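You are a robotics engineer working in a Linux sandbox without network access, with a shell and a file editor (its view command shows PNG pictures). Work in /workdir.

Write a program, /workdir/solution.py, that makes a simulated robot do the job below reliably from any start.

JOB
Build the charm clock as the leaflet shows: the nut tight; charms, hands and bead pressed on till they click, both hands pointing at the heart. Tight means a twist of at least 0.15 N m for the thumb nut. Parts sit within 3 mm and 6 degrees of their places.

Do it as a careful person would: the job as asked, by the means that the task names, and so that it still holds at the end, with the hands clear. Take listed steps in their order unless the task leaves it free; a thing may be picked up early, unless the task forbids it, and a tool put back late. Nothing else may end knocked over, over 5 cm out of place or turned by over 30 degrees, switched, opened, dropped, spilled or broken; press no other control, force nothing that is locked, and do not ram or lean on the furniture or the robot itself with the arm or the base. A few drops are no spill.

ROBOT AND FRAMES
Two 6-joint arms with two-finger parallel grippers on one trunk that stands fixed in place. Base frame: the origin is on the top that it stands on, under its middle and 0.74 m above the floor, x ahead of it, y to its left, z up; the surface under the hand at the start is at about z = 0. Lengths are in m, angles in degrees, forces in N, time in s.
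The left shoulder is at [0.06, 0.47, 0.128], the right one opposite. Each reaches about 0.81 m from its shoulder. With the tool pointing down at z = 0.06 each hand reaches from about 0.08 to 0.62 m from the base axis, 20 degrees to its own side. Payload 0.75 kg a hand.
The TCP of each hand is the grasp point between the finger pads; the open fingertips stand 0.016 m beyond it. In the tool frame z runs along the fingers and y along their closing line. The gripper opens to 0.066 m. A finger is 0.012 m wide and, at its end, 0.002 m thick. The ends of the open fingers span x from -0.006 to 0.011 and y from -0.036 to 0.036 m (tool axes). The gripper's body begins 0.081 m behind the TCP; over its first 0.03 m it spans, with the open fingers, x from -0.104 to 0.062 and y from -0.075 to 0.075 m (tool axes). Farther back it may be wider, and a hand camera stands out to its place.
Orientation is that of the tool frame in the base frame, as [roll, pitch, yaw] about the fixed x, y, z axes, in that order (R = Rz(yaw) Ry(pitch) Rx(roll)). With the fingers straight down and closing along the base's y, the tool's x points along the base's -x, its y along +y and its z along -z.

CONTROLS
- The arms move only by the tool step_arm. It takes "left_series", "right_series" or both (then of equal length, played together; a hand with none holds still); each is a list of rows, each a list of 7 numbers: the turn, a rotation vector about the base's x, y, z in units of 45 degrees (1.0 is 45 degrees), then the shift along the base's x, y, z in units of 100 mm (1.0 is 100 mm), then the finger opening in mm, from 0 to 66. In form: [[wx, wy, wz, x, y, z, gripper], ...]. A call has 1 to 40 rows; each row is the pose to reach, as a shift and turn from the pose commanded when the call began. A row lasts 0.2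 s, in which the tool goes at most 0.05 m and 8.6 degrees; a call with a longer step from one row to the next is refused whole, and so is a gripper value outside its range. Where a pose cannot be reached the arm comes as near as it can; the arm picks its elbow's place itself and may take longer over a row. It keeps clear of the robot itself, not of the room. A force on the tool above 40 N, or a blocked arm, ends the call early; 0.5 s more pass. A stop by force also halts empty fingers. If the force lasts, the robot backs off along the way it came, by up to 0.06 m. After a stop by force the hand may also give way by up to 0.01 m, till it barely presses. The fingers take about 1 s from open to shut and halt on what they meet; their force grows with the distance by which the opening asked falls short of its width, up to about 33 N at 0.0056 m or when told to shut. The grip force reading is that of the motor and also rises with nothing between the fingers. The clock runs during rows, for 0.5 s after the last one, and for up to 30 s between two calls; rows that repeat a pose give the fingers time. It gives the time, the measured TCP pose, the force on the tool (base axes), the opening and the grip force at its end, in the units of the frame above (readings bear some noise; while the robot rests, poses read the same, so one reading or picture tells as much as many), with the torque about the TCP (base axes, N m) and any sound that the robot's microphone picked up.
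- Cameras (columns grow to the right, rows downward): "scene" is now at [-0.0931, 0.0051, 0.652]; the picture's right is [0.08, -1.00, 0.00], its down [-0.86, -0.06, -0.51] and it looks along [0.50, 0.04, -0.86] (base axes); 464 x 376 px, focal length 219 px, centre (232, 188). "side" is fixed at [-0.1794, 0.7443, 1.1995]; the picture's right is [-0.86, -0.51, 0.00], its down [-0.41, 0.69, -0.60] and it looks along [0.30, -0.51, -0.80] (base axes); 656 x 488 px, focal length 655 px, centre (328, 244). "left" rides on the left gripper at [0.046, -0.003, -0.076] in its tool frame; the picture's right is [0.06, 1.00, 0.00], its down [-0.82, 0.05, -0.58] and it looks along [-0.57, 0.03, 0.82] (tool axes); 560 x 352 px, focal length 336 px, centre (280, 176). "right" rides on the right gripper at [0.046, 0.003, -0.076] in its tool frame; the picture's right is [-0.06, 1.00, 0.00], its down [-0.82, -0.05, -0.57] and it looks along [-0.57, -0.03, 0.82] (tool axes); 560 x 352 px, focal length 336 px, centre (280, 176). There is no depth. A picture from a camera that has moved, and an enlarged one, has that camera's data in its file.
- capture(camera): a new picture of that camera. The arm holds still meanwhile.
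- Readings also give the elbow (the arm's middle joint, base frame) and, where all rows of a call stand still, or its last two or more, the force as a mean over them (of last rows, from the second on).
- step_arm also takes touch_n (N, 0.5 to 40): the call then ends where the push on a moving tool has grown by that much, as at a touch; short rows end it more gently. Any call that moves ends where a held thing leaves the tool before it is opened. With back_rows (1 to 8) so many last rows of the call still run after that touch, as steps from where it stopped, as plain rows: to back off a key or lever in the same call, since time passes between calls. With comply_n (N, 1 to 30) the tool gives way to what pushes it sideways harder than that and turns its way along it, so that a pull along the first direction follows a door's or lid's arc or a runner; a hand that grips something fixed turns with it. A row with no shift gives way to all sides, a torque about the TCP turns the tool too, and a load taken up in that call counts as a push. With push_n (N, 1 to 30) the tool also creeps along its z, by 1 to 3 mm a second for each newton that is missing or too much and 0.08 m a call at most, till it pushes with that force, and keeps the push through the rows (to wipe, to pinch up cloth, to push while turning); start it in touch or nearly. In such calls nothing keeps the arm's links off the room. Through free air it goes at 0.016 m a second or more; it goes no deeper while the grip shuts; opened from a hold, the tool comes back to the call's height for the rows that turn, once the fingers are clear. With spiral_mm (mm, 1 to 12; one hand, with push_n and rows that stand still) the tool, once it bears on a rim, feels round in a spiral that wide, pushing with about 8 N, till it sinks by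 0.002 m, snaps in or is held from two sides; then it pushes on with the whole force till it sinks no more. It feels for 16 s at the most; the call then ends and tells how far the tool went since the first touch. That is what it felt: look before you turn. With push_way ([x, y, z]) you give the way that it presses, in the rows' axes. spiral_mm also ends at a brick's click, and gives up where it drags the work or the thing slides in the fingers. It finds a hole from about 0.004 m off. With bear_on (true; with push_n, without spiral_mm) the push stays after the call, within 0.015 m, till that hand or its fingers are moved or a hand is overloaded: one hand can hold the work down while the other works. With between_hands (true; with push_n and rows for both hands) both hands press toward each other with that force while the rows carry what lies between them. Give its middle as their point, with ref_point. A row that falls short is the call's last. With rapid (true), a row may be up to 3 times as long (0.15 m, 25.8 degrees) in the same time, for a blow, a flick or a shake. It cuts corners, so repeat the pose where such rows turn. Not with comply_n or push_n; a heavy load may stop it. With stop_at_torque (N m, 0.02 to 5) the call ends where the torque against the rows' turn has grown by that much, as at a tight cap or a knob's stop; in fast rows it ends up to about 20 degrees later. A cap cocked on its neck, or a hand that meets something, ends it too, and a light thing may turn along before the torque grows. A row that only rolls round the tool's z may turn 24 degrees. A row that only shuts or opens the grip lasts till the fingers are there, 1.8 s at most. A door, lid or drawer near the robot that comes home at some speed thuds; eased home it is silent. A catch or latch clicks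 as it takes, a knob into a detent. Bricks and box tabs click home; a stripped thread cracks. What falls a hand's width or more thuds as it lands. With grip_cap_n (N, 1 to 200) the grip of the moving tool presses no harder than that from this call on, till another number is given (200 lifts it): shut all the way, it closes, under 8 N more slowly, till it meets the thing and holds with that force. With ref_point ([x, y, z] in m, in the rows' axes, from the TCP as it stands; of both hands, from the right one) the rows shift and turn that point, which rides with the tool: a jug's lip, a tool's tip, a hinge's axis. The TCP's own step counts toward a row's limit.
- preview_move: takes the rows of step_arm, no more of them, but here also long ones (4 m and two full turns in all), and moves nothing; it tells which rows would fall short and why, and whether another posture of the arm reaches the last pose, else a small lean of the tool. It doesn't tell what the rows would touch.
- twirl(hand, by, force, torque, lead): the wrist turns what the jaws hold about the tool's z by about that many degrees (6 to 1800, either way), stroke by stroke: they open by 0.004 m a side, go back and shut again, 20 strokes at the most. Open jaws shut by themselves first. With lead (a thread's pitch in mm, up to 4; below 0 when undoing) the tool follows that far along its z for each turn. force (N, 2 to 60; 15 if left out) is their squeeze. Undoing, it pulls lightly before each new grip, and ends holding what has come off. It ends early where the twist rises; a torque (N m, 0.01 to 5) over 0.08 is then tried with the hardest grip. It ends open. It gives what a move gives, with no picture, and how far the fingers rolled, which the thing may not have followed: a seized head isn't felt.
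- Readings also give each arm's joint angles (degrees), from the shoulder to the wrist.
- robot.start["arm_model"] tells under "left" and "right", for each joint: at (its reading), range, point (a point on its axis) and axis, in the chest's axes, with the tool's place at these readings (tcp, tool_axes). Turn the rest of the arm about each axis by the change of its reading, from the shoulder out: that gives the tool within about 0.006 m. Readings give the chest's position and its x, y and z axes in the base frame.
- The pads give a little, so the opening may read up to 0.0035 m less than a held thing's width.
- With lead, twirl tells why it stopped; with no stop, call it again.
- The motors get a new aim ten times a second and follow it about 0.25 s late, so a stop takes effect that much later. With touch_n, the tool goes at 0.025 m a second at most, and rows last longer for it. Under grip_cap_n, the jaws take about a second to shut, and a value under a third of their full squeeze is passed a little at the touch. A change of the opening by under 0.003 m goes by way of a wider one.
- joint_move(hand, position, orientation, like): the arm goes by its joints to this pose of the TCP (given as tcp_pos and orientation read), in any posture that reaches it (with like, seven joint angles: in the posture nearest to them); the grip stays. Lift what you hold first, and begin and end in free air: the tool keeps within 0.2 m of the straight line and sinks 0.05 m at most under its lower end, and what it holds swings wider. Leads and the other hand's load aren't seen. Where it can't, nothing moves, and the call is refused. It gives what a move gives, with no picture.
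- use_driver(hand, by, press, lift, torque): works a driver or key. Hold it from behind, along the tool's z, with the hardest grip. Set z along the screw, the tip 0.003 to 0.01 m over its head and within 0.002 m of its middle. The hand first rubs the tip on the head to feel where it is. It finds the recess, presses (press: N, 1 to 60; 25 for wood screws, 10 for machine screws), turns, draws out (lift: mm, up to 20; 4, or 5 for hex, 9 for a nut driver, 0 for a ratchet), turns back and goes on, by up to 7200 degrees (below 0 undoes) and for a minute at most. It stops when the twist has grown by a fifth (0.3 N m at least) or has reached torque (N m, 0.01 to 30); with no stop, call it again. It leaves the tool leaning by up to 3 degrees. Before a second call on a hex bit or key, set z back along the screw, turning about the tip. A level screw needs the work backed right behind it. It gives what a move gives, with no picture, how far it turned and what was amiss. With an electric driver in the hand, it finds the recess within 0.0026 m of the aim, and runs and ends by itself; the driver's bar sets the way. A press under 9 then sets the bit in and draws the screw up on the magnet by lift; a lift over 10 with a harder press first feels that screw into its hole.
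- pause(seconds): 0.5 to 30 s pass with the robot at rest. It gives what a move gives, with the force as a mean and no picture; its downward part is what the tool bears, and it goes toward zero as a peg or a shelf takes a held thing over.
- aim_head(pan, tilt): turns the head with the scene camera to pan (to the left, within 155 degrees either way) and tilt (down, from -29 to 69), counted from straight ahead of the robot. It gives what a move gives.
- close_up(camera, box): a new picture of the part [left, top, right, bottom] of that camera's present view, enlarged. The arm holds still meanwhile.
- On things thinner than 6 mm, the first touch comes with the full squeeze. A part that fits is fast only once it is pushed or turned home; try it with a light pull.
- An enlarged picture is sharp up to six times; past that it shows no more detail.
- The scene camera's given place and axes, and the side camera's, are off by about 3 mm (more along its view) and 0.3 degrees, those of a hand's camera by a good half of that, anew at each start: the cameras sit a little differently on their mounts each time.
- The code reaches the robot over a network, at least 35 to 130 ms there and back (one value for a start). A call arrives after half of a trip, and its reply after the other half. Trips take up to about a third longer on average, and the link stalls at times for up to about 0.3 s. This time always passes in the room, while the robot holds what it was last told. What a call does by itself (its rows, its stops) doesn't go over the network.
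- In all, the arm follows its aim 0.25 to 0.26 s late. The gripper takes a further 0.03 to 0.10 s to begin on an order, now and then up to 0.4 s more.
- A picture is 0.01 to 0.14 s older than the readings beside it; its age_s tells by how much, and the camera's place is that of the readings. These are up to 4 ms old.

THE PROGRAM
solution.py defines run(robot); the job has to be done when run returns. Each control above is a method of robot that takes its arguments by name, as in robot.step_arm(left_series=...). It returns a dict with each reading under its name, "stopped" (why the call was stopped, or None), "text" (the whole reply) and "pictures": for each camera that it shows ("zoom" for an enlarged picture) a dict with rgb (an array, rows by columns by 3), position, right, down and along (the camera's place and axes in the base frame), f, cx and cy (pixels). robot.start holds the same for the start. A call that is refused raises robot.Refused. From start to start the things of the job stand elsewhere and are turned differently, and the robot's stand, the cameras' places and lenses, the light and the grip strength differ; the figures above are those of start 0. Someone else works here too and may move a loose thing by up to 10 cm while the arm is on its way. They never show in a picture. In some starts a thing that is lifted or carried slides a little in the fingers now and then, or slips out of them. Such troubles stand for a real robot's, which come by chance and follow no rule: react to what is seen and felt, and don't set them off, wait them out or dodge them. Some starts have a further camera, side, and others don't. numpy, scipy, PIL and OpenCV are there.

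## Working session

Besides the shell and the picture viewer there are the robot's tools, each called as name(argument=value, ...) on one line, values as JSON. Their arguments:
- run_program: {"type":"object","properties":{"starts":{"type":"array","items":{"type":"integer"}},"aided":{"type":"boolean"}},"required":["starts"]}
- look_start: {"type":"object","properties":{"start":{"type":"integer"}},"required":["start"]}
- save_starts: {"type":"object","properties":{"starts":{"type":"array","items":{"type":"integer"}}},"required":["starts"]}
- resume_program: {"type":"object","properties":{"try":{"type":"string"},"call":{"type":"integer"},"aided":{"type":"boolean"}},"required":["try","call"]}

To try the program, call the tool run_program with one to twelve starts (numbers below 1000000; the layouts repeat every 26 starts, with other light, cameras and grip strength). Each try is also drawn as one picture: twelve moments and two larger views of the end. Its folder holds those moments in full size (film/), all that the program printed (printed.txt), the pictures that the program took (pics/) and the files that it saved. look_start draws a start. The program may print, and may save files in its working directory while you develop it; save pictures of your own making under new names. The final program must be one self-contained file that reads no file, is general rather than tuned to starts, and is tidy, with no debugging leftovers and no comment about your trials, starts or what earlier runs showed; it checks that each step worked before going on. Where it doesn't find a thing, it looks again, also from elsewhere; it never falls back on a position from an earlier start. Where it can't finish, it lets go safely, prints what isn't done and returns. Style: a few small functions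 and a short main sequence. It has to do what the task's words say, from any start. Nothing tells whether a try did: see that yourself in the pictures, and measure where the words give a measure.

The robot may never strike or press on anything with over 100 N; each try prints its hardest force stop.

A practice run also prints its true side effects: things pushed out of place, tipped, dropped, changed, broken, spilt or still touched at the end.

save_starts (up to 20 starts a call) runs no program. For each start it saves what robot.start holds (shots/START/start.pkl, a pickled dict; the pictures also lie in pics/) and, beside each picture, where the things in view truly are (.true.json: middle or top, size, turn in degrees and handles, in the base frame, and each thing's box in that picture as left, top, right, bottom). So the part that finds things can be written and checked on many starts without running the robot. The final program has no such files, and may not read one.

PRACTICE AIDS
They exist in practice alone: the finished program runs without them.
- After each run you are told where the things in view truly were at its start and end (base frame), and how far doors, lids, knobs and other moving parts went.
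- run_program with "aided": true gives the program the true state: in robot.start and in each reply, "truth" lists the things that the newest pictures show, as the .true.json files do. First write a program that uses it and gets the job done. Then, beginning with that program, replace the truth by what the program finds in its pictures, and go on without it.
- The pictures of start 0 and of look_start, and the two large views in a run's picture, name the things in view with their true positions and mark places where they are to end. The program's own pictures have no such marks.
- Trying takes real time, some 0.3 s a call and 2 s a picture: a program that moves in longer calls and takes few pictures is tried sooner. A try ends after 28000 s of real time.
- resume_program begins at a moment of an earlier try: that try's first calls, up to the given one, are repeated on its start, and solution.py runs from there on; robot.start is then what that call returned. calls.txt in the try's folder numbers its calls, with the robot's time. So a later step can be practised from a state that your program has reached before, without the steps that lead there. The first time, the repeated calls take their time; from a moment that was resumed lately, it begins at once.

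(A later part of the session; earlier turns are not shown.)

```bash
cd /workdir; grep -v preview runs/026_start55/out.txt | cut -c1-130 | head -90
```

```text
[19|198s] PICK heart right cost 2.3 at [ 171.4 -398.4    0.0] y-151.3 t0.0 heading 29 tilt 12 spin 0
[20|202s]    r cmd[-144.5  423.9 -120.3]74° got[-146.3  418.1 -123.4] z156.9 F[-0.3 -2.6 -0.4] Tz0.01 w66.1 
[21|202s]  clock [202.6  -5.2  -1.3] y12.3 t0.0 d [ 3.4 -6.7 -1.3] lean [ 1.5 -2.4  0.0] share 0.99
[22|206s]    r cmd[ -12.8 -346.6 -102.2]50° got[ -11.6 -342.5  -94.0] z62.9 F[0.1 0.6 1.2] Tz0.04 w40.0 
[23|206s]  sight heart [ 172.0 -401.8    2.1] y-148.8 t0.7 d [ 0.6 -3.4  2.1] share 1.00
[24|207s]    r cmd[  4.6  -4.6 -23.5]3° got[  4.0  -3.4 -23.9] z38.4 F[ 0.4 -0.2  1.7] Tz-0.04 w40.0 
[25|207s]  sight heart [ 172.1 -402.3    2.8] y-149.0 t0.6 d [ 0.1 -0.4  0.7] share 0.99
[26|208s]    r cmd[  0.3  -1.5 -15.3]0° got[  0.9  -1.2 -13.9] z24.3 F[0.0 0.8 2.2] Tz0.02 w40.0 
[27|209s]    r cmd[-0.6 -0.3 -2.8]0° got[-0.8 -0.6 -4.1] z20.2 F[1.2 0.4 1.2] Tz0.03 w40.0 
[28|209s]  sight heart [ 171.7 -402.8    3.2] y-148.4 t0.6 d [-0.4 -0.6  0.4] share 0.97
[29|210s]    r cmd[0.0 0.0 0.0]0° got[-0.3  0.1 -0.1] z20.0 F[-0.1  0.5  0.9] Tz-0.03 w25.0 
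[30|216s]    r cmd[ 92.5 409.5  75.7]161° got[ 92.6 404.5  66.8] z86.8 F[-1.3 -5.3 -1.2] Tz0.01 w25.0 
[31|216s]  held heart [ 1.4  0.2 17.5] d [-0.8  0.2 -0.3] [-2.0 -1.7  1.6] share 0.79
[31|216s]  clock [205.9  -7.9  -0.3] y12.0 t0.0 d [ 3.2 -2.7  1.0] lean [ 1.2 -3.0  0.0] share 0.91
[32|217s]    r cmd[  2.8   0.6 -28.5]4° got[  0.5   2.2 -29.3] z57.1 F[-0.3 -1.0 -1.7] Tz-0.02 w25.0 
[33|218s]    r cmd[ 2.3 -1.6 -1.2]1° got[ 1.9 -0.1 -0.3] z56.8 F[0.4 2.6 0.4] Tz0.02 w25.0 
[34|219s]    r cmd[ 0.4 -1.5 -0.9]0° got[ 1.3 -1.9 -2.3] z54.5 F[ 0.8  2.5 -0.1] Tz0.02 w25.0 
[35|219s]  held heart [ 1.1  0.2 18.0] d [-0.3 -0.0  0.5] [ 0.9 -1.1 -1.0] share 0.93
[35|219s]  follow [206.1  -8.9  -0.4] y11.8 t0.0 d [ 0.3 -1.0 -0.1] share 0.84
[36|220s]    r cmd[-1.8 -1.2  0.0]1° got[-0.9 -2.0  0.8] z55.1 F[ 0.2 -0.7  0.8] Tz0.03 w25.0 
[37|221s]    r cmd[-0.9  0.8  0.0]0° got[-1.4 -0.2  0.1] z55.2 F[ 0.5 -1.8 -0.5] Tz0.01 w25.0 
[38|222s]    r cmd[0.5 1.0 0.0]0° got[0.8 1.1 0.0] z55.2 F[0.6 1.4 0.5] Tz-0.04 w25.0 
[39|222s]  held heart [ 1.4  0.1 17.7] d [ 0.3 -0.1 -0.3] [1.0 1.2 0.0] share 0.85
[39|222s]  follow [206.2  -8.5  -0.1] y11.8 t0.0 d [0.0 0.4 0.3] share 0.89
[40|223s]    r cmd[-1.0 -0.4  0.0]2° got[-2.6 -2.1  2.4] z57.3 F[-1.4 -4.3 -0.5] Tz0.03 w25.0 
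[41|223s]    r cmd[ 1.6  1.8 -1.0]0° got[-0.5  2.8 -1.1] z56.2 F[-1.7 -4.6  0.3] Tz0.04 w25.0 
[42|224s]    r cmd[ 2.1 -1.0  0.0]0° got[ 1.4 -0.5 -0.1] z56.1 F[-2.3 -4.7 -0.5] Tz0.04 w25.0 
[43|224s]  held heart [ 1.0  0.1 17.9] d [-0.4  0.0  0.2] [-0.1 -2.2  0.3] share 0.99
[43|224s]  follow [206.2  -8.9  -0.0] y11.8 t0.0 d [ 0.1 -0.4  0.1] share 0.90
[44|225s]    r cmd[-0.6 -1.5  0.0]2° got[ 1.8 -1.6 -2.4] z53.5 F[0.1 2.7 0.7] Tz-0.02 w25.0 
[45|226s]    r cmd[-2.4  0.1  0.0]1° got[-1.7 -0.5 -5.4] z48.1 F[2.0 7.4 0.0] Tz0.00 w25.0 
[46|227s]    r cmd[-0.7  0.6  0.0]0° got[-0.1  0.0  0.0] z48.1 F[2.6 6.0 0.5] Tz-0.04 w25.0 
[47|227s]  held heart [ 1.7  0.1 17.3] d [ 0.7  0.0 -0.7] [-0.0  2.1 -1.0] share 1.00
[47|227s]  follow [206.3  -9.0  -0.1] y11.7 t0.0 d [ 0.1 -0.1 -0.0] share 0.88
[48|228s]    r cmd[ 0.0  0.0 19.9]0° got[-3.0 -3.4 13.1] z61.0 F[ 1.4  0.9 -2.6] Tz0.06 w25.0 
[49|229s]    r cmd[ 1.6  3.3 -3.2]2° got[-1.2  5.8  6.6] z67.6 F[-0.6 -3.1  0.1] Tz0.05 w25.0 
[50|229s]    r cmd[ 2.8 -2.5 -9.8]1° got[ 2.7  0.2 -0.9] z66.7 F[-0.1 -1.0  2.0] Tz0.01 w25.0 
[51|230s]    r cmd[ 0.1 -2.7 -8.9]1° got[ 1.3 -1.7 -7.7] z59.0 F[0.6 0.4 1.8] Tz-0.04 w25.0 
[52|230s]  held heart [ 1.1  0.1 18.0] d [-0.6 -0.0  0.7] [-0.2 -0.8  1.2] share 0.91
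[52|230s]  follow [205.4 -10.3  -0.5] y11.1 t0.0 d [-0.9 -1.3 -0.4] share 0.87
[53|231s]    r cmd[-2.7 -3.7 -2.5]1° got[-1.8 -4.8 -9.1] z49.6 F[1.7 7.2 0.6] Tz0.01 w25.0 
[54|232s]    r cmd[-0.9  1.0  0.0]1° got[-0.1 -0.1 -0.2] z49.4 F[ 1.5  3.7 -0.2] Tz0.02 w25.0 
[55|233s]    r cmd[-0.8  1.1  0.0]1° got[-0.3  0.0 -1.8] z47.6 F[ 2.5  3.3 -1.2] Tz-0.04 w25.0 snap
[56|233s]  held heart [ 1.7  0.1 17.4] d [ 0.6  0.0 -0.6] [ 0.1  1.3 -1.3] share 0.99
[56|233s]  follow [205.2 -10.8   0.0] y10.6 t0.0 d [-0.2 -0.6  0.5] share 0.90
[57|234s]    r cmd[ 0.0  0.0 20.7]0° got[-4.2 -5.0  7.4] z54.7 F[ 0.8  1.2 -4.7] Tz-0.06 w24.9 
[58|235s]    r cmd[2.3 4.8 0.0]2° got[1.2 4.4 2.9] z57.6 F[ 1.1  1.7 -0.9] Tz-0.03 w24.9 pop
[59|236s]    r cmd[ 1.1  0.4 -1.6]2° got[1.0 2.8 3.0] z60.6 F[-0.7 -1.1 -1.0] Tz0.03 w24.9 
[60|236s]    r cmd[ 0.1 -2.4 -4.6]1° got[ 1.0 -0.7  0.4] z61.0 F[-0.5 -1.3 -0.7] Tz0.04 w24.9 
[61|236s]  held heart [ 1.5  0.1 17.7] d [-0.2  0.0  0.3] [ 0.0 -0.5  2.7] share 0.93
[61|236s]  follow [203.9 -11.5  -0.3] y10.2 t0.0 d [-1.3 -0.7 -0.4] share 0.92
[61|236s]  lower from [ -3.2  -3.4 -14.3] [-1.4 -0.4  2.2]
[62|237s]    r cmd[-1.9 -2.1 -3.5]1° got[-1.3 -1.6 -1.0] z59.7 F[1.2 3.3 0.9] Tz-0.03 w24.9 
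[62|237s]  lowered to [ -1.9  -1.8 -13.2] [-1.0 -0.5  1.8]
[63|239s]    r cmd[0.0 0.0 0.0]0° got[-0.3 -0.9 -0.2] z59.5 F[ 0.2 -0.5 -0.6] Tz0.08 w31.8 
[64|240s]    r cmd[ 0.0  0.0 40.0]0° got[ 0.2 -1.8 29.1] z88.6 F[-0.5  0.6 -3.1] Tz0.02 w31.8 
[65|240s]   TRUTH clock case [195.0  -1.0  37.0] -83.0 0
[65|240s]   TRUTH heart charm [275.0   9.0  40.0] -99.0 25
[65|240s] CHECKPOINT p0 call 65 real 65s
[67|240s] PICK star right cost 0.7 at [ 184.3 -259.2    0.0] y60.1 t0.0 heading 6 tilt 0 spin 72
[69|247s]    r cmd[ -91.4 -260.6  -34.0]176° got[ -91.4 -254.7  -10.7] z77.9 F[-0.3  0.8  1.8] Tz-0.02 w40.9 
[70|247s]  sight star [ 187.6 -264.1   -0.3] y62.3 t0.4 d [ 3.2 -4.9 -0.3] share 0.87
[71|249s]    r cmd[  9.3  -9.9 -40.9]4° got[  9.2 -10.0 -41.2] z36.0 F[-1.2  0.5  1.3] Tz-0.02 w40.9 
[72|249s]  sight star [ 186.3 -265.3    0.8] y62.4 t0.9 d [-1.3 -1.2  1.1] share 0.94
[73|250s]    r cmd[ -1.1  -0.9 -15.3]1° got[ -1.0  -1.1 -14.9] z21.3 F[1.1 0.7 2.2] Tz-0.02 w40.9 
[74|251s]    r cmd[-0.2  0.2 -1.9]0° got[ 0.2  0.4 -2.7] z18.6 F[-0.4  1.4  1.6] Tz-0.03 w40.9 
[75|251s]  sight star [ 186.3 -265.4    0.8] y62.4 t1.0 d [-0.0 -0.1  0.1] share 0.95
[76|252s]    r cmd[0.0 0.0 0.0]0° got[ 0.0  0.0 -0.1] z18.2 F[0.5 0.0 5.1] Tz-0.04 w24.3 
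[77|254s]    r cmd[ 31.0 182.4  78.9]20° got[ 29.4 177.8  71.7] z89.9 F[-1.9 -2.6 -0.3] Tz0.04 w24.3 
[78|254s]  held star [ 2.9  1.9 18.0] d [-0.4  0.5  0.5] [-0.1 -0.7  0.3] share 0.97
[78|254s]  clock [198.0  -9.2   2.5] y10.6 t0.0 d [-5.9  2.3  2.9] lean [ 0.0 -2.6  0.0] share 0.95
[79|256s]    r cmd[ -4.1   6.1 -28.2]2° got[ -2.7  10.1 -23.1] z67.0 F[0.0 0.1 1.5] Tz0.01 w24.3 
[80|256s]    r cmd[-1.4 -4.0 -5.1]1° got[-2.2 -4.5 -7.6] z59.4 F[0.3 1.0 1.0] Tz0.02 w24.3 
[81|257s]    r cmd[0.8 0.5 0.0]0° got[-0.1 -0.1 -0.1] z59.3 F[-0.9 -2.0 -0.3] Tz0.02 w24.3 
[82|257s]  held star [ 2.8  2.0 18.2] d [-0.1  0.1  0.2] [-0.4 -0.4 -0.1] share 0.97
[82|257s]  follow [197.8 -10.4   1.5] y10.6 t0.0 d [-0.2 -1.2 -1.0] share 1.00
[82|257s]  lower from [ 0.4 -0.2 -9.5] [-0.5  0.1 -0.3]
[83|258s]    r cmd[ 0.2 -0.1 -3.5]0° got[-0.4  0.2 -2.4] z56.8 F[-0.6 -0.7  1.3] Tz0.01 w24.3 
[84|259s]    r cmd[ 0.5 -0.2 -3.5]0° got[ 0.6  0.5 -2.1] z54.7 F[0.3 1.2 1.0] Tz0.01 w24.3 
[85|260s]    r cmd[ 0.1 -0.5 -3.5]0° got[ 0.9 -0.9 -2.9] z51.8 F[ 0.0 -0.2  0.3] Tz-0.01 w24.3 
[86|261s]    r cmd[-0.4 -0.0 -3.5]0° got[ 0.0  0.1 -2.6] z49.2 F[0.2 0.5 2.2] Tz0.03 w24.3 
[87|261s]    r cmd[-0.4 -0.1 -3.5]0° got[ 0.1  0.4 -1.4] z47.8 F[-0.4 -1.3 14.3] Tz0.02 w24.3 snap
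[87|261s]  lowered to [-0.8 -0.5  1.9] [-0.1 -0.1  0.0]
[88|262s]    r cmd[ 0.0  0.0 11.0]0° got[-0.8 -1.8  0.2] z48.0 F[-0.4  0.4 -2.1] Tz0.01 w24.3 
[89|264s]    r cmd[0.0 0.0 0.0]0° got[-0.1 -0.3  0.3] z48.3 F[ 0.0 -0.2 -0.5] Tz0.00 w31.2 
[90|265s]    r cmd[ 0.0  0.0 40.0]0° got[-0.5 -1.1 32.8] z81.1 F[ 1.1 -0.1 -3.2] Tz-0.03 w31.2 
[91|265s]   TRUTH clock case [195.0  -3.0  37.0] -83.0 0
[91|265s]   TRUTH star charm [204.0 -78.0  36.0] -137.0 0
[91|265s] CHECKPOINT p1 call 91 real 101s
[93|265s] PICK star right cost 0.1 at [ 320.3 -250.8    0.0] y22.3 t0.0 heading 40 tilt 0 spin 72
```

```bash
cd /workdir && ls && wc -l src/*.py dev/*.py && cat src/a_geometry.py src/b_models.py
```

```text
dev
lay.py
lay2.py
mont.py
pics
runs
shots
solution.py
src
start0
use.sh
    84 src/a_geometry.py
   110 src/b_models.py
   193 src/c_vision.py
   123 src/d_finding.py
   188 src/e_robot.py
   115 src/f_planning.py
   122 src/g_bench.py
   236 src/h_steps.py
    40 dev/an.py
   109 dev/base.py
     3 dev/build.py
    25 dev/calib.py
  1171 dev/clock.py
    20 dev/e1.py
    10 dev/e10.py
    15 dev/e11.py
    31 dev/e2.py
    22 dev/e3.py
    26 dev/e4.py
    17 dev/e5.py
    18 dev/e6.py
    16 dev/e7.py
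    24 dev/e8.py
    29 dev/e9.py
    13 dev/layout.py
    78 dev/rig.py
     8 dev/t1.py
    16 dev/t2.py
     7 dev/t3.py
    14 dev/t4.py
    19 dev/top.py
  2902 total
"""Builds the charm clock: dial, thumb nut, twelve charms, two hands and the bead.

The head camera finds the parts roughly. The hand cameras then fit 3D models to
the outlines of the part and of the clock, and the arm corrects until they agree.
Lengths are in m and angles in degrees; poses are 4 x 4 matrices in the base frame.
"""
import collections
import functools
from dataclasses import dataclass

import cv2
import numpy as np
from scipy.spatial.transform import Rotation

MM = 0.001


class Trouble(Exception):
    """A step did not work."""


# ---------------------------------------------------------------- poses

def pose(rotation=np.eye(3), position=(0, 0, 0)):
    T = np.eye(4)
    T[:3, :3], T[:3, 3] = rotation, position
    return T


def turn(degrees):
    return Rotation.from_rotvec(degrees, degrees=True).as_matrix()


def turn_of(R):
    return Rotation.from_matrix(R).as_rotvec(degrees=True)


def level(x, y, z=0.0, yaw=0.0):
    return pose(turn([0, 0, yaw]), (x, y, z))


def nudged(T, shift=(0, 0, 0), degrees=(0, 0, 0)):
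    """T shifted, and turned about its own origin, in the base axes."""
    return pose(turn(degrees) @ T[:3, :3], T[:3, 3] + shift)


def gap(goal, T):
    """The shift and turn that take T to goal."""
    return goal[:3, 3] - T[:3, 3], turn_of(goal[:3, :3] @ T[:3, :3].T)


def carry(T, points):
    return np.asarray(points) @ T[:3, :3].T + T[:3, 3]


def wrap(angle, period=360.0):
    return (angle + period / 2) % period - period / 2


def bearing(vector):
    return np.degrees(np.arctan2(vector[1], vector[0]))


def polar(radius, angle):
    return np.stack([radius * np.cos(np.radians(angle)), radius * np.sin(np.radians(angle))], -1)


def yaw_of(T):
    return bearing(T[:2, 0])


def tilt_of(T):
    return np.degrees(np.arccos(np.clip(T[2, 2], -1, 1)))


def righting(T):
    """The smallest turn that sets T's z axis upright."""
    axis = np.cross(T[:3, 2], [0, 0, 1])
    return axis / max(norm(axis), 1e-9) * tilt_of(T)


inv, norm = np.linalg.inv, np.linalg.norm


# ---------------------------------------------------------------- shapes of the parts

class Solid:
    """A body spanned by rings of points, anticlockwise and from the bottom up."""

    def __init__(self, colour, rings, convex=True, spacing=1.0):
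        self.colour, self.rings, self.convex = colour, rings, convex
        self.middle = rings.mean((0, 1))
        ahead = np.roll(rings, -1, 1)
        sides = np.cross(ahead[:-1] - rings[1:], ahead[1:] - rings[:-1])
        lid = np.cross(rings[:1], ahead[:1]).sum(1, keepdims=True) + 0 * rings[:1]
        faces = np.concatenate([-lid, sides, lid])
        faces /= norm(faces, axis=-1, keepdims=True)
        start, end, one, other = (np.concatenate(pair).reshape(-1, 3) for pair in (
            (rings, rings[:-1]), (ahead, rings[1:]), (faces[:-1], faces[1:-1]), (faces[1:], np.roll(faces[1:-1], 1, 1))))
        counts = np.maximum(1, np.round(norm(end - start, axis=1) / (spacing * MM))).astype(int)
        edge = np.repeat(np.arange(len(counts)), counts)
        share = np.concatenate([(np.arange(n) + 0.5) / n for n in counts])[:, None]
        self.points = start[edge] + (end - start)[edge] * share
        self.along = ((end - start) / norm(end - start, axis=1, keepdims=True))[edge]
        self.faces = one[edge], other[edge]

    def rim(self, eye):
        """The points where the surface turns away from the eye, with their tangents and normals."""
        one, other = self.faces
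        sight = eye - self.points
        keep = np.sum(one * sight, 1) * np.sum(other * sight, 1) < 0
        return self.points[keep], self.along[keep], (one + other)[keep]

    def at(self, T):
        return Solid(self.colour, carry(T, self.rings), self.convex)


def prism(colour, shape, levels, convex=True, spacing=1.0):
    """A flat shape (mm) drawn upward through levels of (height in mm, scale)."""
    return Solid(colour, np.array([np.c_[shape * s, np.full(len(shape), z)] for z, s in levels]) * MM, convex, spacing)


def disc(radius, sides=32):
    return polar(radius, np.arange(sides) * 360 / sides)


def box(x0, x1, y0, y1):
    return np.array([[x0, y0], [x1, y0], [x1, y1], [x0, y1]], float)


def mirrored(half):
    """The shape whose upper half, from the +x axis round to the -x axis, is given."""
    half = np.array(half, float)
    return np.vstack([half, half[-2:0:-1] * [1, -1]])


def five_fold(angles, radii):
    """The shape with these radii from a tip (0 degrees) to the next valley (36 degrees)."""
    angles, radii = np.r_[angles, 72 - np.array(angles[-2:0:-1])], np.r_[radii, radii[-2:0:-1]]
    return np.vstack([polar(radii, angles + 72 * k) for k in range(5)])


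def clock_hand(colour, length, root, tip):
    blade = np.vstack([[5, -root], [length - tip, 0] + polar(tip, np.arange(-90, 91, 30)), [5, root]])
    return [prism(colour, blade, [(0, 1), (2.3, 1)]), prism(colour, disc(8), [(0.3, 1), (9, 1)])]


def fingers(width):
    """The two finger wedges in the tool frame."""
    half = width / 2 / MM
    return [Solid("black", MM * np.array([
        np.c_[box(back, front, *sorted([side * (half + inner), side * (half + outer)])), np.full(4, z)]
        for back, front, inner, outer, z in ((-22.4, 20.4, 5.6, 27.1, -44), (-1.7, 8.3, 0, 1.7, 15.6))]))
        for side in (1, -1)]


def knuckles(width):
    """The roots of the fingers, which fill the lower corners of a hand camera's view."""
    return [prism("", box(-25, 25, *sorted([side * (width / 2 / MM + 14), side * 90])), [(-50, 1), (-42, 1)], spacing=50)
            for side in (1, -1)]


def hour_place(hour, z):
    return level(*polar(74 * MM, -30 * hour), z)


# Each model has its origin at the bottom of its hole or axis, and its x toward twelve o'clock.
DOMED = [(0, 1), (8.8, 1), (10.1, 0.95), (12, 0.6)]
FLOWER = five_fold([0, 10, 20, 30, 36], [14.7, 14.35, 13.13, 10.88, 8.1])
STAR = five_fold([0, 12, 24, 36], [14.8, 11.1, 8.7, 8.0])
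HEART = mirrored([[4.7, 0], [7.3, 2.1], [8.7, 4.4], [9.1, 6.6], [8.6, 9], [7.2, 11.1], [5.1, 12.5], [2.6, 13.1],
                  [0, 12.5], [-2.8, 10.8], [-7.1, 6.1], [-11.3, 1.6], [-13.4, 0]])
PIN = prism("brass", disc(2.93, 12), [(0, 1), (5, 1), (5.8, 0.73)], spacing=0.7)
PEGS = [PIN.at(hour_place(hour, 6 * MM)) for hour in range(12)]
SHELL = prism("teal", disc(99.85, 96), [(0.4, 1), (23.6, 1)], spacing=3)
SPINDLE = [prism("", disc(r, 12), [(low, 1), (high, 1)]) for r, low, high in ((4, 24, 49), (3, 49, 58), (2, 58, 74))]
MOVEMENT = prism("black", polar(37.9, np.add.outer([45, 135, 225, 315], [-2, 2]).ravel()), [(6.4, 1), (21.6, 1)], spacing=2)
NOTCH_PIN = prism("brass", disc(3.4, 12) + [95.1, 0], [(24, 1), (32, 1)], spacing=0.4)
LEAN = np.tan(np.radians(30))
LEAFLET = Solid("", np.array([np.c_[box(z * LEAN, z * LEAN + 0.004, -0.215, 0.215), np.full(4, z)] for z in (0, 0.27)]), spacing=50)
MODELS = {
    "case": [SHELL, MOVEMENT, NOTCH_PIN, *SPINDLE],
    "dial": [prism("white", disc(100, 96), [(0, 1), (6, 1)], spacing=3), prism("", disc(18), [(6, 1), (16, 1)]), *PEGS],
    "nut": [prism("brass", disc(11.8), [(0, 1), (8, 1), (9, 0.94)])],
    "heart": [prism("red", HEART, DOMED, convex=False, spacing=0.8)],
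    "star": [prism("yellow", STAR, DOMED, convex=False, spacing=0.8)],
    "blue flower": [prism("blue", FLOWER, DOMED, convex=False, spacing=0.8)],
    "pink flower": [prism("pink", FLOWER, DOMED, convex=False, spacing=0.8)],
    "hour hand": clock_hand("black", 46, 2.7, 5.5),
    "minute hand": clock_hand("orange", 70, 2.5, 3.9),
    "bead": [prism("green", disc(8), [(0, 1), (9.4, 1), (12, 0.8)], spacing=0.7)],
}
```

```bash
cd /workdir && cat src/c_vision.py src/d_finding.py
```

```text
# ---------------------------------------------------------------- fitting models to pictures

# How much a pixel looks like each colour, from its shares of red, green and blue
# and its brightness. Each rises by about 1 from the surroundings to the thing.
LIKENESS = {
    "blue": lambda r, g, b, v: (b - np.maximum(r, g)) / 0.14,
    "pink": lambda r, g, b, v: np.minimum(r - g, 2.5 * (b - g)) / 0.14,
    "red": lambda r, g, b, v: (r - np.maximum(g, b)) / 0.22,
    "yellow": lambda r, g, b, v: np.minimum(2 * g - r - b, r - b) / 0.16,
    "brass": lambda r, g, b, v: (np.minimum(r, g) - b) / 0.13,
    "orange": lambda r, g, b, v: (r - g) / 0.12,
    "green": lambda r, g, b, v: (g - np.maximum(r, b)) / 0.16,
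    "teal": lambda r, g, b, v: (np.minimum(g, b) - r) / 0.14,
    "black": lambda r, g, b, v: -np.log(r * v + 0.05) / 0.6,
    "white": lambda r, g, b, v: np.log(np.minimum(np.minimum(r, g), b) * v + 0.05) / 0.3,
}


def likeness(rgb, colour):
    total = rgb.sum(-1) + 0.08
    return LIKENESS[colour](*np.moveaxis(rgb + 0.08 / 3, -1, 0) / total, total)


class View:
    """A picture and the pose of the camera that took it."""

    def __init__(self, picture, correction=np.eye(4), blockers=()):
        axes = np.stack([picture[k] for k in ("right", "down", "along")], 1)
        self.pose = correction @ pose(Rotation.from_matrix(axes).as_matrix(), picture["position"])
        self.rgb = cv2.GaussianBlur(picture["rgb"].astype(np.float32) / 255, (0, 0), 0.7)
        self.f, self.centre = picture["f"], np.array([picture["cx"], picture["cy"]]) - 0.5
        self.size = np.array(self.rgb.shape[1::-1])
        self.blockers = list(blockers)
        self.maps, self.mask = {}, None

    def move(self, change):
        self.pose = change @ self.pose
        self.blockers = [(solid, change @ T) for solid, T in self.blockers]

    def local(self, points):
        return (np.asarray(points) - self.pose[:3, 3]) @ self.pose[:3, :3]

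    def project(self, points):
        p = self.local(points)
        return self.centre + self.f * p[..., :2] / np.maximum(p[..., 2:], 0.005)

    def on_level(self, pixels, z):
        rays = (pixels - self.centre) / self.f @ self.pose[:3, :2].T + self.pose[:3, 2]
        return self.pose[:3, 3] + rays * (z - self.pose[2, 3]) / np.minimum(rays[..., 2:], -0.05)

    def shows(self, pixels, margin=0):
        return np.all((pixels >= margin) & (pixels <= self.size - 1 - margin), -1)

    def scale(self, point):
        """Pixels per metre at that point."""
        return self.f / max(self.local(point)[2], 0.03)

    def hidden(self):
        """255 where something stands in the way."""
        if self.mask is None:
            self.mask = np.zeros(self.size[::-1], np.uint8)
            for solid, T in self.blockers:
                paint(self.mask, self, solid, T, 255, grow=3)
        return self.mask

    def likeness(self, colour):
        if colour not in self.maps:
            self.maps[colour] = likeness(self.rgb, colour).astype(np.float32)
        return self.maps[colour]


def sample(image, pixels):
    pixels = pixels.astype(np.float32)
    return cv2.remap(image, pixels[..., 0], pixels[..., 1], cv2.INTER_LINEAR, borderMode=cv2.BORDER_REPLICATE)


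def paint(canvas, view, solid, T, value, grow=0):
    """Draws the solid's image."""
    rings = np.round(np.clip(view.project(carry(T, solid.rings)), -9000, 9000) * 16).astype(np.int32)
    if solid.convex:
        shapes = [cv2.convexHull(rings.reshape(-1, 2))]
    else:
        ahead = np.roll(rings, -1, 1)
        shapes = [*rings, *np.stack([rings[0], ahead[0], ahead[1], rings[1]], 1)]
    for shape in shapes:
        cv2.fillPoly(canvas, [shape], value, cv2.LINE_8, 4)
        if grow:
            cv2.polylines(canvas, [shape], True, value, 2 * grow, cv2.LINE_8, 4)


def outline(view, solids, T):
    """The visible outline: points of the model, their outward normals in the picture, and colours."""
    eye = carry(inv(T), view.pose[:3, 3])
    solids = sorted(solids, key=lambda s: (round(s.rings[0, 0, 2], 4), -norm(s.middle - eye)))
    labels = np.zeros(view.size[::-1], np.uint8)
    for k, solid in enumerate(solids, 1):
        paint(labels, view, solid, T, k)
    labels |= view.hidden()
    colours = np.array([""] + [s.colour for s in solids] + [""] * (255 - len(solids)))
    found = [(np.zeros((0, 3)), np.zeros((0, 2)), colours[:0])]
    for k, solid in enumerate(solids, 1):
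        if not solid.colour:
            continue
        points, along, outward = solid.rim(eye)
        pixels, ahead, out = (view.project(carry(T, points + 1e-4 * d)) for d in (0, along, outward))
        normals = (ahead - pixels)[:, ::-1] * [1, -1]
        normals *= np.sign(np.sum(normals * (out - pixels), 1))[:, None] / (norm(normals, axis=1)[:, None] + 1e-12)
        keep = view.shows(pixels, 5) & (view.local(carry(T, points))[:, 2] > 0.02)
        points, pixels, normals = points[keep], pixels[keep], normals[keep]
        inner, outer = (labels[tuple(np.round(pixels + d * normals).astype(int).T[::-1])] for d in (-1.5, 2.5))
        keep = (colours[inner] == solid.colour) & (outer < k) & (colours[outer] != solid.colour)
        found.append((points[keep], normals[keep], colours[np.full(keep.sum(), k)]))
    return [np.concatenate(column) for column in zip(*found)]


def edge_offsets(view, pixels, normals, colours, reach):
    """How far along each normal the colour's edge lies (pixels), and how clear it is (0 to 1)."""
    step = max(0.5, reach / 16)
    ticks = np.arange(-reach, reach + step / 2, step)
    line = pixels[:, None] + normals[:, None] * ticks[:, None]
    out = normals[:, None]
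    fall = np.zeros(line.shape[:2])
    for colour in set(colours):
        mine, span = colours == colour, max(2.5, 1.5 * step)
        image = view.likeness(colour)
        fall[mine] = sample(image, (line - span * out)[mine]) - sample(image, (line + span * out)[mine])
    clear = np.clip(fall * 1.6, 0, 1) * view.shows(line, 2)
    sharp = norm(sample(view.rgb, line - 1.2 * step * out) - sample(view.rgb, line + 1.2 * step * out), axis=-1)
    score = clear * (sharp + 0.01) * np.exp(-0.5 * (ticks / reach) ** 2)
    best, rows = np.clip(score.argmax(1), 1, len(ticks) - 2), np.arange(len(pixels))
    before, peak, after = (score[rows, best + i] for i in (-1, 0, 1))
    fine = np.clip(0.5 * (after - before) / np.maximum(2 * peak - before - after, 1e-9), -1, 1)
    return ticks[best] + fine * step, clear[rows, best] * (peak >= np.maximum(before, after))


def slide(view, solids, T, reach):
    """Slides the model across the picture to where its outline matches best. Gives the pose and a score."""
    points, normals, colours = outline(view, solids, T)
    if len(points) < 10:
        return T, 0.0
    keep = slice(None, None, 1 + len(points) // 250)
    points, normals, colours = carry(T, points[keep]), normals[keep], colours[keep]
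    scale = view.scale(points.mean(0))
    step = max(1.0, reach * scale / 10)
    ticks = np.arange(-int(reach * scale / step), int(reach * scale / step) + 1) * step
    shifts = np.stack(np.meshgrid(ticks, ticks), -1).reshape(-1, 1, 2)
    score = np.zeros(len(shifts))
    for colour in set(colours):
        mine = colours == colour
        pixels, out = view.project(points[mine]) + shifts, normals[mine] * max(2.0, step)
        fall = sample(view.likeness(colour), pixels - out) - sample(view.likeness(colour), pixels + out)
        score += np.clip(fall, -0.3, 1).sum(1) / len(points)
    best = np.argmax(score * (1 - 0.1 * (norm(shifts[:, 0], axis=1) / (reach * scale)) ** 2))
    return nudged(T, view.pose[:3, :2] @ shifts[best, 0] / scale), score[best]


def fit(views, solids, T, reach, slack, prior=None):
    """Moves the model until its outline lies on the edges in the pictures.

    slack tells how far it may well be from prior: x, y, z and three turns.
    Gives the pose and the share of the outline that found its edge.
    """
    prior = T if prior is None else prior
    stiffness = np.diag(1 / np.square(slack))
    share = 0.0
    for stage in (1, 0.6, 0.35, 0.2, 0.1, 0.1):
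        rows = []
        for view in views:
            points, normals, colours = outline(view, solids, T)
            if len(points) < 5:
                continue
            points = carry(T, points)
            pixels, scale = view.project(points), view.scale(points.mean(0))
            span = max(reach * stage * scale, 0.7 * MM * scale, 3.0)
            offsets, clear = edge_offsets(view, pixels, normals, colours, span)
            moves = [carry(nudged(T, x[:3], x[3:]) @ inv(T), points) for x in np.diag([1e-5] * 3 + [0.01] * 3)]
            slopes = np.sum((view.project(np.array(moves)) - pixels) * normals, -1).T / ([1e-5] * 3 + [0.01] * 3)
            noise = np.hypot(0.5, 0.15 * MM * scale) * np.sqrt(max(1, len(points) / 80))
            rows.append(np.c_[slopes, offsets, clear, np.full((len(points), 2), [max(span / 4, 0.8), noise])])
        if not rows:
            return T, 0.0
        rows = np.vstack(rows)
        slopes, (offsets, clear, spread, noise) = rows[:, :6], rows[:, 6:].T
        x = np.zeros(6)
        for softness in (3, 2, 1, 1, 1):
            weights = clear / (1 + ((offsets - slopes @ x) / (spread * softness)) ** 2) ** 2 / noise ** 2
            x = np.linalg.solve(slopes.T * weights @ slopes + stiffness,
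                                slopes.T * weights @ offsets + stiffness @ np.r_[gap(prior, T)])
        T = nudged(T, x[:3], x[3:])
        share = np.mean((clear > 0.3) & (np.abs(offsets - slopes @ x) < 1.8 * spread))
    return T, share




# ---------------------------------------------------------------- finding the parts

# For each kind: its colour, radius and height (mm), and the turn after which it looks the same.
LOOKS = {
    "case": ("teal", 100, 24, 360), "dial": ("white", 100, 16, 360), "nut": ("brass", 12, 9, 0),
    "heart": ("red", 12, 12, 360), "star": ("yellow", 11, 12, 72),
    "blue flower": ("blue", 14, 12, 72), "pink flower": ("pink", 14, 12, 72),
    "hour hand": ("black", 8, 9, 360), "minute hand": ("orange", 8, 9, 360), "bead": ("green", 8, 12, 0),
}
HUES = {"red": (-10, 14), "orange": (12, 34), "brass": (30, 60), "yellow": (42, 75),
        "green": (80, 150), "blue": (200, 250), "pink": (-65, -9)}


def contrast(view, colour, inside, outside):
    """How clearly each inner point has more of the colour than its outer one; 0 where that isn't seen."""
    inside, outside = view.project(inside), view.project(outside)
    image, flat = view.likeness(colour), (-1, inside.shape[-2], 2)
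    fall = sample(image, inside.reshape(flat)) - sample(image, outside.reshape(flat))
    return np.tanh(np.maximum(fall.reshape(inside.shape[:-1]), -0.3)) * view.shows(inside) * view.shows(outside)


def round_patches(view, kind, z, most):
    """The places at height z where a patch of that kind's colour and size stands out."""
    colour, radius, height, _ = LOOKS[kind]
    pixels = np.stack(np.meshgrid(*(np.arange(0, n, 3) for n in view.size)), -1)
    middles = view.on_level(pixels, z + height * MM / 2)
    inner, outer = max(0.55 * radius, radius - 14), radius + 4 + 0.4 * min(height, radius)
    score = np.mean([contrast(view, colour, middles + way * inner, middles + way * outer)
                     for way in np.c_[disc(MM, 12), np.zeros(12)]], 0)
    score = cv2.GaussianBlur(score, (0, 0), 1) * (view.hidden()[::3, ::3] == 0)
    score *= np.all(np.abs(middles[..., :2] - [0.3, 0]) < [0.38, 0.7], -1)
    peaks = (score == cv2.dilate(score, np.ones((9, 9)))) & (score > 0.3)
    return [level(x, y, z) for x, y, _ in middles[peaks][np.argsort(-score[peaks])][:most]]


def resemblance(view, kind, T):
    """How well the model at T covers a patch of its own colour, from 0 to 1."""
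    colour, inside, around = LOOKS[kind][0], *np.zeros((2, *view.size[::-1]), np.uint8)
    for solid in MODELS[kind]:
        paint(inside, view, solid, T, 1)
        paint(around, view, solid, T, 1, grow=int(7 * MM * view.scale(T[:3, 3])) + 1)
    seen = (around > 0) & (view.hidden() == 0)
    values, rgb, inside = view.likeness(colour)[seen], view.rgb[seen], inside[seen] > 0
    if min(inside.sum(), (~inside).sum()) < 20:
        return 0.0
    high, low = np.percentile(values[inside], 65), np.median(values[~inside])
    patch = values > (high + low) / 2
    if high < low + 0.3 or not np.any(patch & inside):
        return 0.0
    hue, strength, _ = cv2.cvtColor(np.median(rgb[patch & inside], 0)[None, None], cv2.COLOR_RGB2HSV)[0, 0]
    first, last = HUES.get(colour, (0, 360))
    if (hue - first) % 360 > last - first or (strength < 0.15 if colour in HUES else strength > 0.35):
        return 0.0
    return np.sum(patch & inside) / np.sum(patch | inside)


def identify(view, kind, T, reach=0.005):
    """Tries that kind's model at T, turned every way. Gives the best pose and its score."""
    solids, period = MODELS[kind], LOOKS[kind][3]
    yaws = np.arange(0, max(period, 1), 18 if period == 72 else 30)
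    if "hand" in kind:
        yaws, line = np.arange(0, 360, 2), np.linspace(0.014, 0.042, 8)[:, None] * [1, 0, 0] + [0, 0, 0.002]
        middle, *sides = (np.array([carry(nudged(T, degrees=(0, 0, a)), line + [0, y, 0]) for a in yaws])
                          for y in (0, 0.009, -0.009))
        yaws = [yaws[np.minimum(*(contrast(view, solids[0].colour, middle, s) for s in sides)).sum(1).argmax()]]
    T, _ = max((slide(view, solids, nudged(T, degrees=(0, 0, a)), reach) for a in yaws), key=lambda found: found[1])
    T, share = fit([view], solids, T, 0.002, [0.02, 0.02, 0.004, 1, 1, 20])
    score = np.sqrt(share) * resemblance(view, kind, T)
    if kind == "nut":
        top = carry(T, np.c_[disc(7.5 * MM, 12), np.full(12, 9 * MM)])
        score *= contrast(view, "black", 0.2 * top + 0.8 * top.mean(0), top).mean() > 0.15
    return T, score


def spot(view, kind, z=0.0):
    """The small parts of that kind that lie at height z in the picture, with their scores."""
    found = [identify(view, kind, T) for T in round_patches(view, kind, z, 7)
             if "hand" in kind or resemblance(view, kind, T)]
    return [(T, score) for T, score in found if score > 0.4]


def find_case(view, T):
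    """The case near T, turned by its square movement and its pin."""
    slack = [0.02, 0.02, 0.004, 0.2, 0.2, 5]
    T = fit([view], [SHELL], slide(view, [SHELL], T, 0.02)[0], 0.005, slack)[0]
    T, _ = max((slide(view, [MOVEMENT], nudged(T, degrees=(0, 0, a)), 0.002) for a in range(0, 90, 4)), key=lambda f: f[1])
    T = fit([view], [SHELL, MOVEMENT], T, 0.003, slack)[0]
    pin, *sides = (np.array([np.c_[np.full((4, 2), polar(95 * MM, quarter + a)), np.arange(25, 33, 2) * MM]
                             for quarter in (0, 90, 180, 270)]) for a in (0, 4, -4))
    evidence = sum(contrast(view, "brass", carry(T, pin), carry(T, side)).sum(1) for side in sides)
    return fit([view], MODELS["case"], T @ level(0, 0, 0, 90 * evidence.argmax()), 0.002, slack)


def find_dial(view, T):
    """The dial near T, turned by its pegs, its notch and the two figures of its twelve."""
    plate, slack = MODELS["dial"][:1], [0.02, 0.02, 0.01, 6, 6, 5]
    T = fit([view], plate, slide(view, plate, T, 0.02)[0], 0.012, slack)[0]
    T, _ = max((slide(view, PEGS, nudged(T, degrees=(0, 0, a)), 0.003) for a in range(0, 30, 3)), key=lambda f: f[1])
    T, share = fit([view], MODELS["dial"], T, 0.004, slack)

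    def darkness(hour, x, y):
        points = np.stack(np.meshgrid(np.linspace(*x, 12), np.linspace(*y, 12), 6), -1)[:, :, 0] * MM
        return -sample(view.likeness("white"), view.project(carry(T @ level(0, 0, 0, -30 * hour), points))).mean()

    hour = max(range(12), key=lambda h: darkness(h, (92, 97), (-3, 3)) - darkness(h, (84, 88), (-3, 3))
               + 3 * darkness(h, (38, 50), (-9, 9)) + sum(darkness(h + k, (38, 50), (-4, 4)) for k in (3, 6, 9)))
    return T @ level(0, 0, 0, -30 * hour), share


def find_leaflet(view):
    """The middle of the leaflet's foot, with x toward its back; None if there is none."""
    y, z = np.linspace(-0.2, 0.2, 15), np.linspace(0.01, 0.1, 5)
    inside = np.vstack([np.c_[0 * y + 0.003, y, 0 * y + 0.005], *(np.c_[z * LEAN, 0 * z + s, z] for s in (0.204, -0.204))])
    outside = np.vstack([np.c_[0 * y - 0.008, y, 0 * y], *(np.c_[z * LEAN, 0 * z + s, z] for s in (0.222, -0.222))])
    places = np.stack(np.meshgrid(np.arange(0.3, 0.75, 0.005), np.arange(-0.35, 0.35, 0.01), 0), -1).reshape(-1, 1, 3)
    best = (0.3, None)
    for yaw in np.arange(-30, 31, 2):
        R = turn([0, 0, yaw]).T
        score = contrast(view, "white", places + inside @ R, places + outside @ R).mean(1)
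        best = max(best, (score.max(), level(*places[score.argmax(), 0], yaw)), key=lambda found: found[0])
    return best[1]
```

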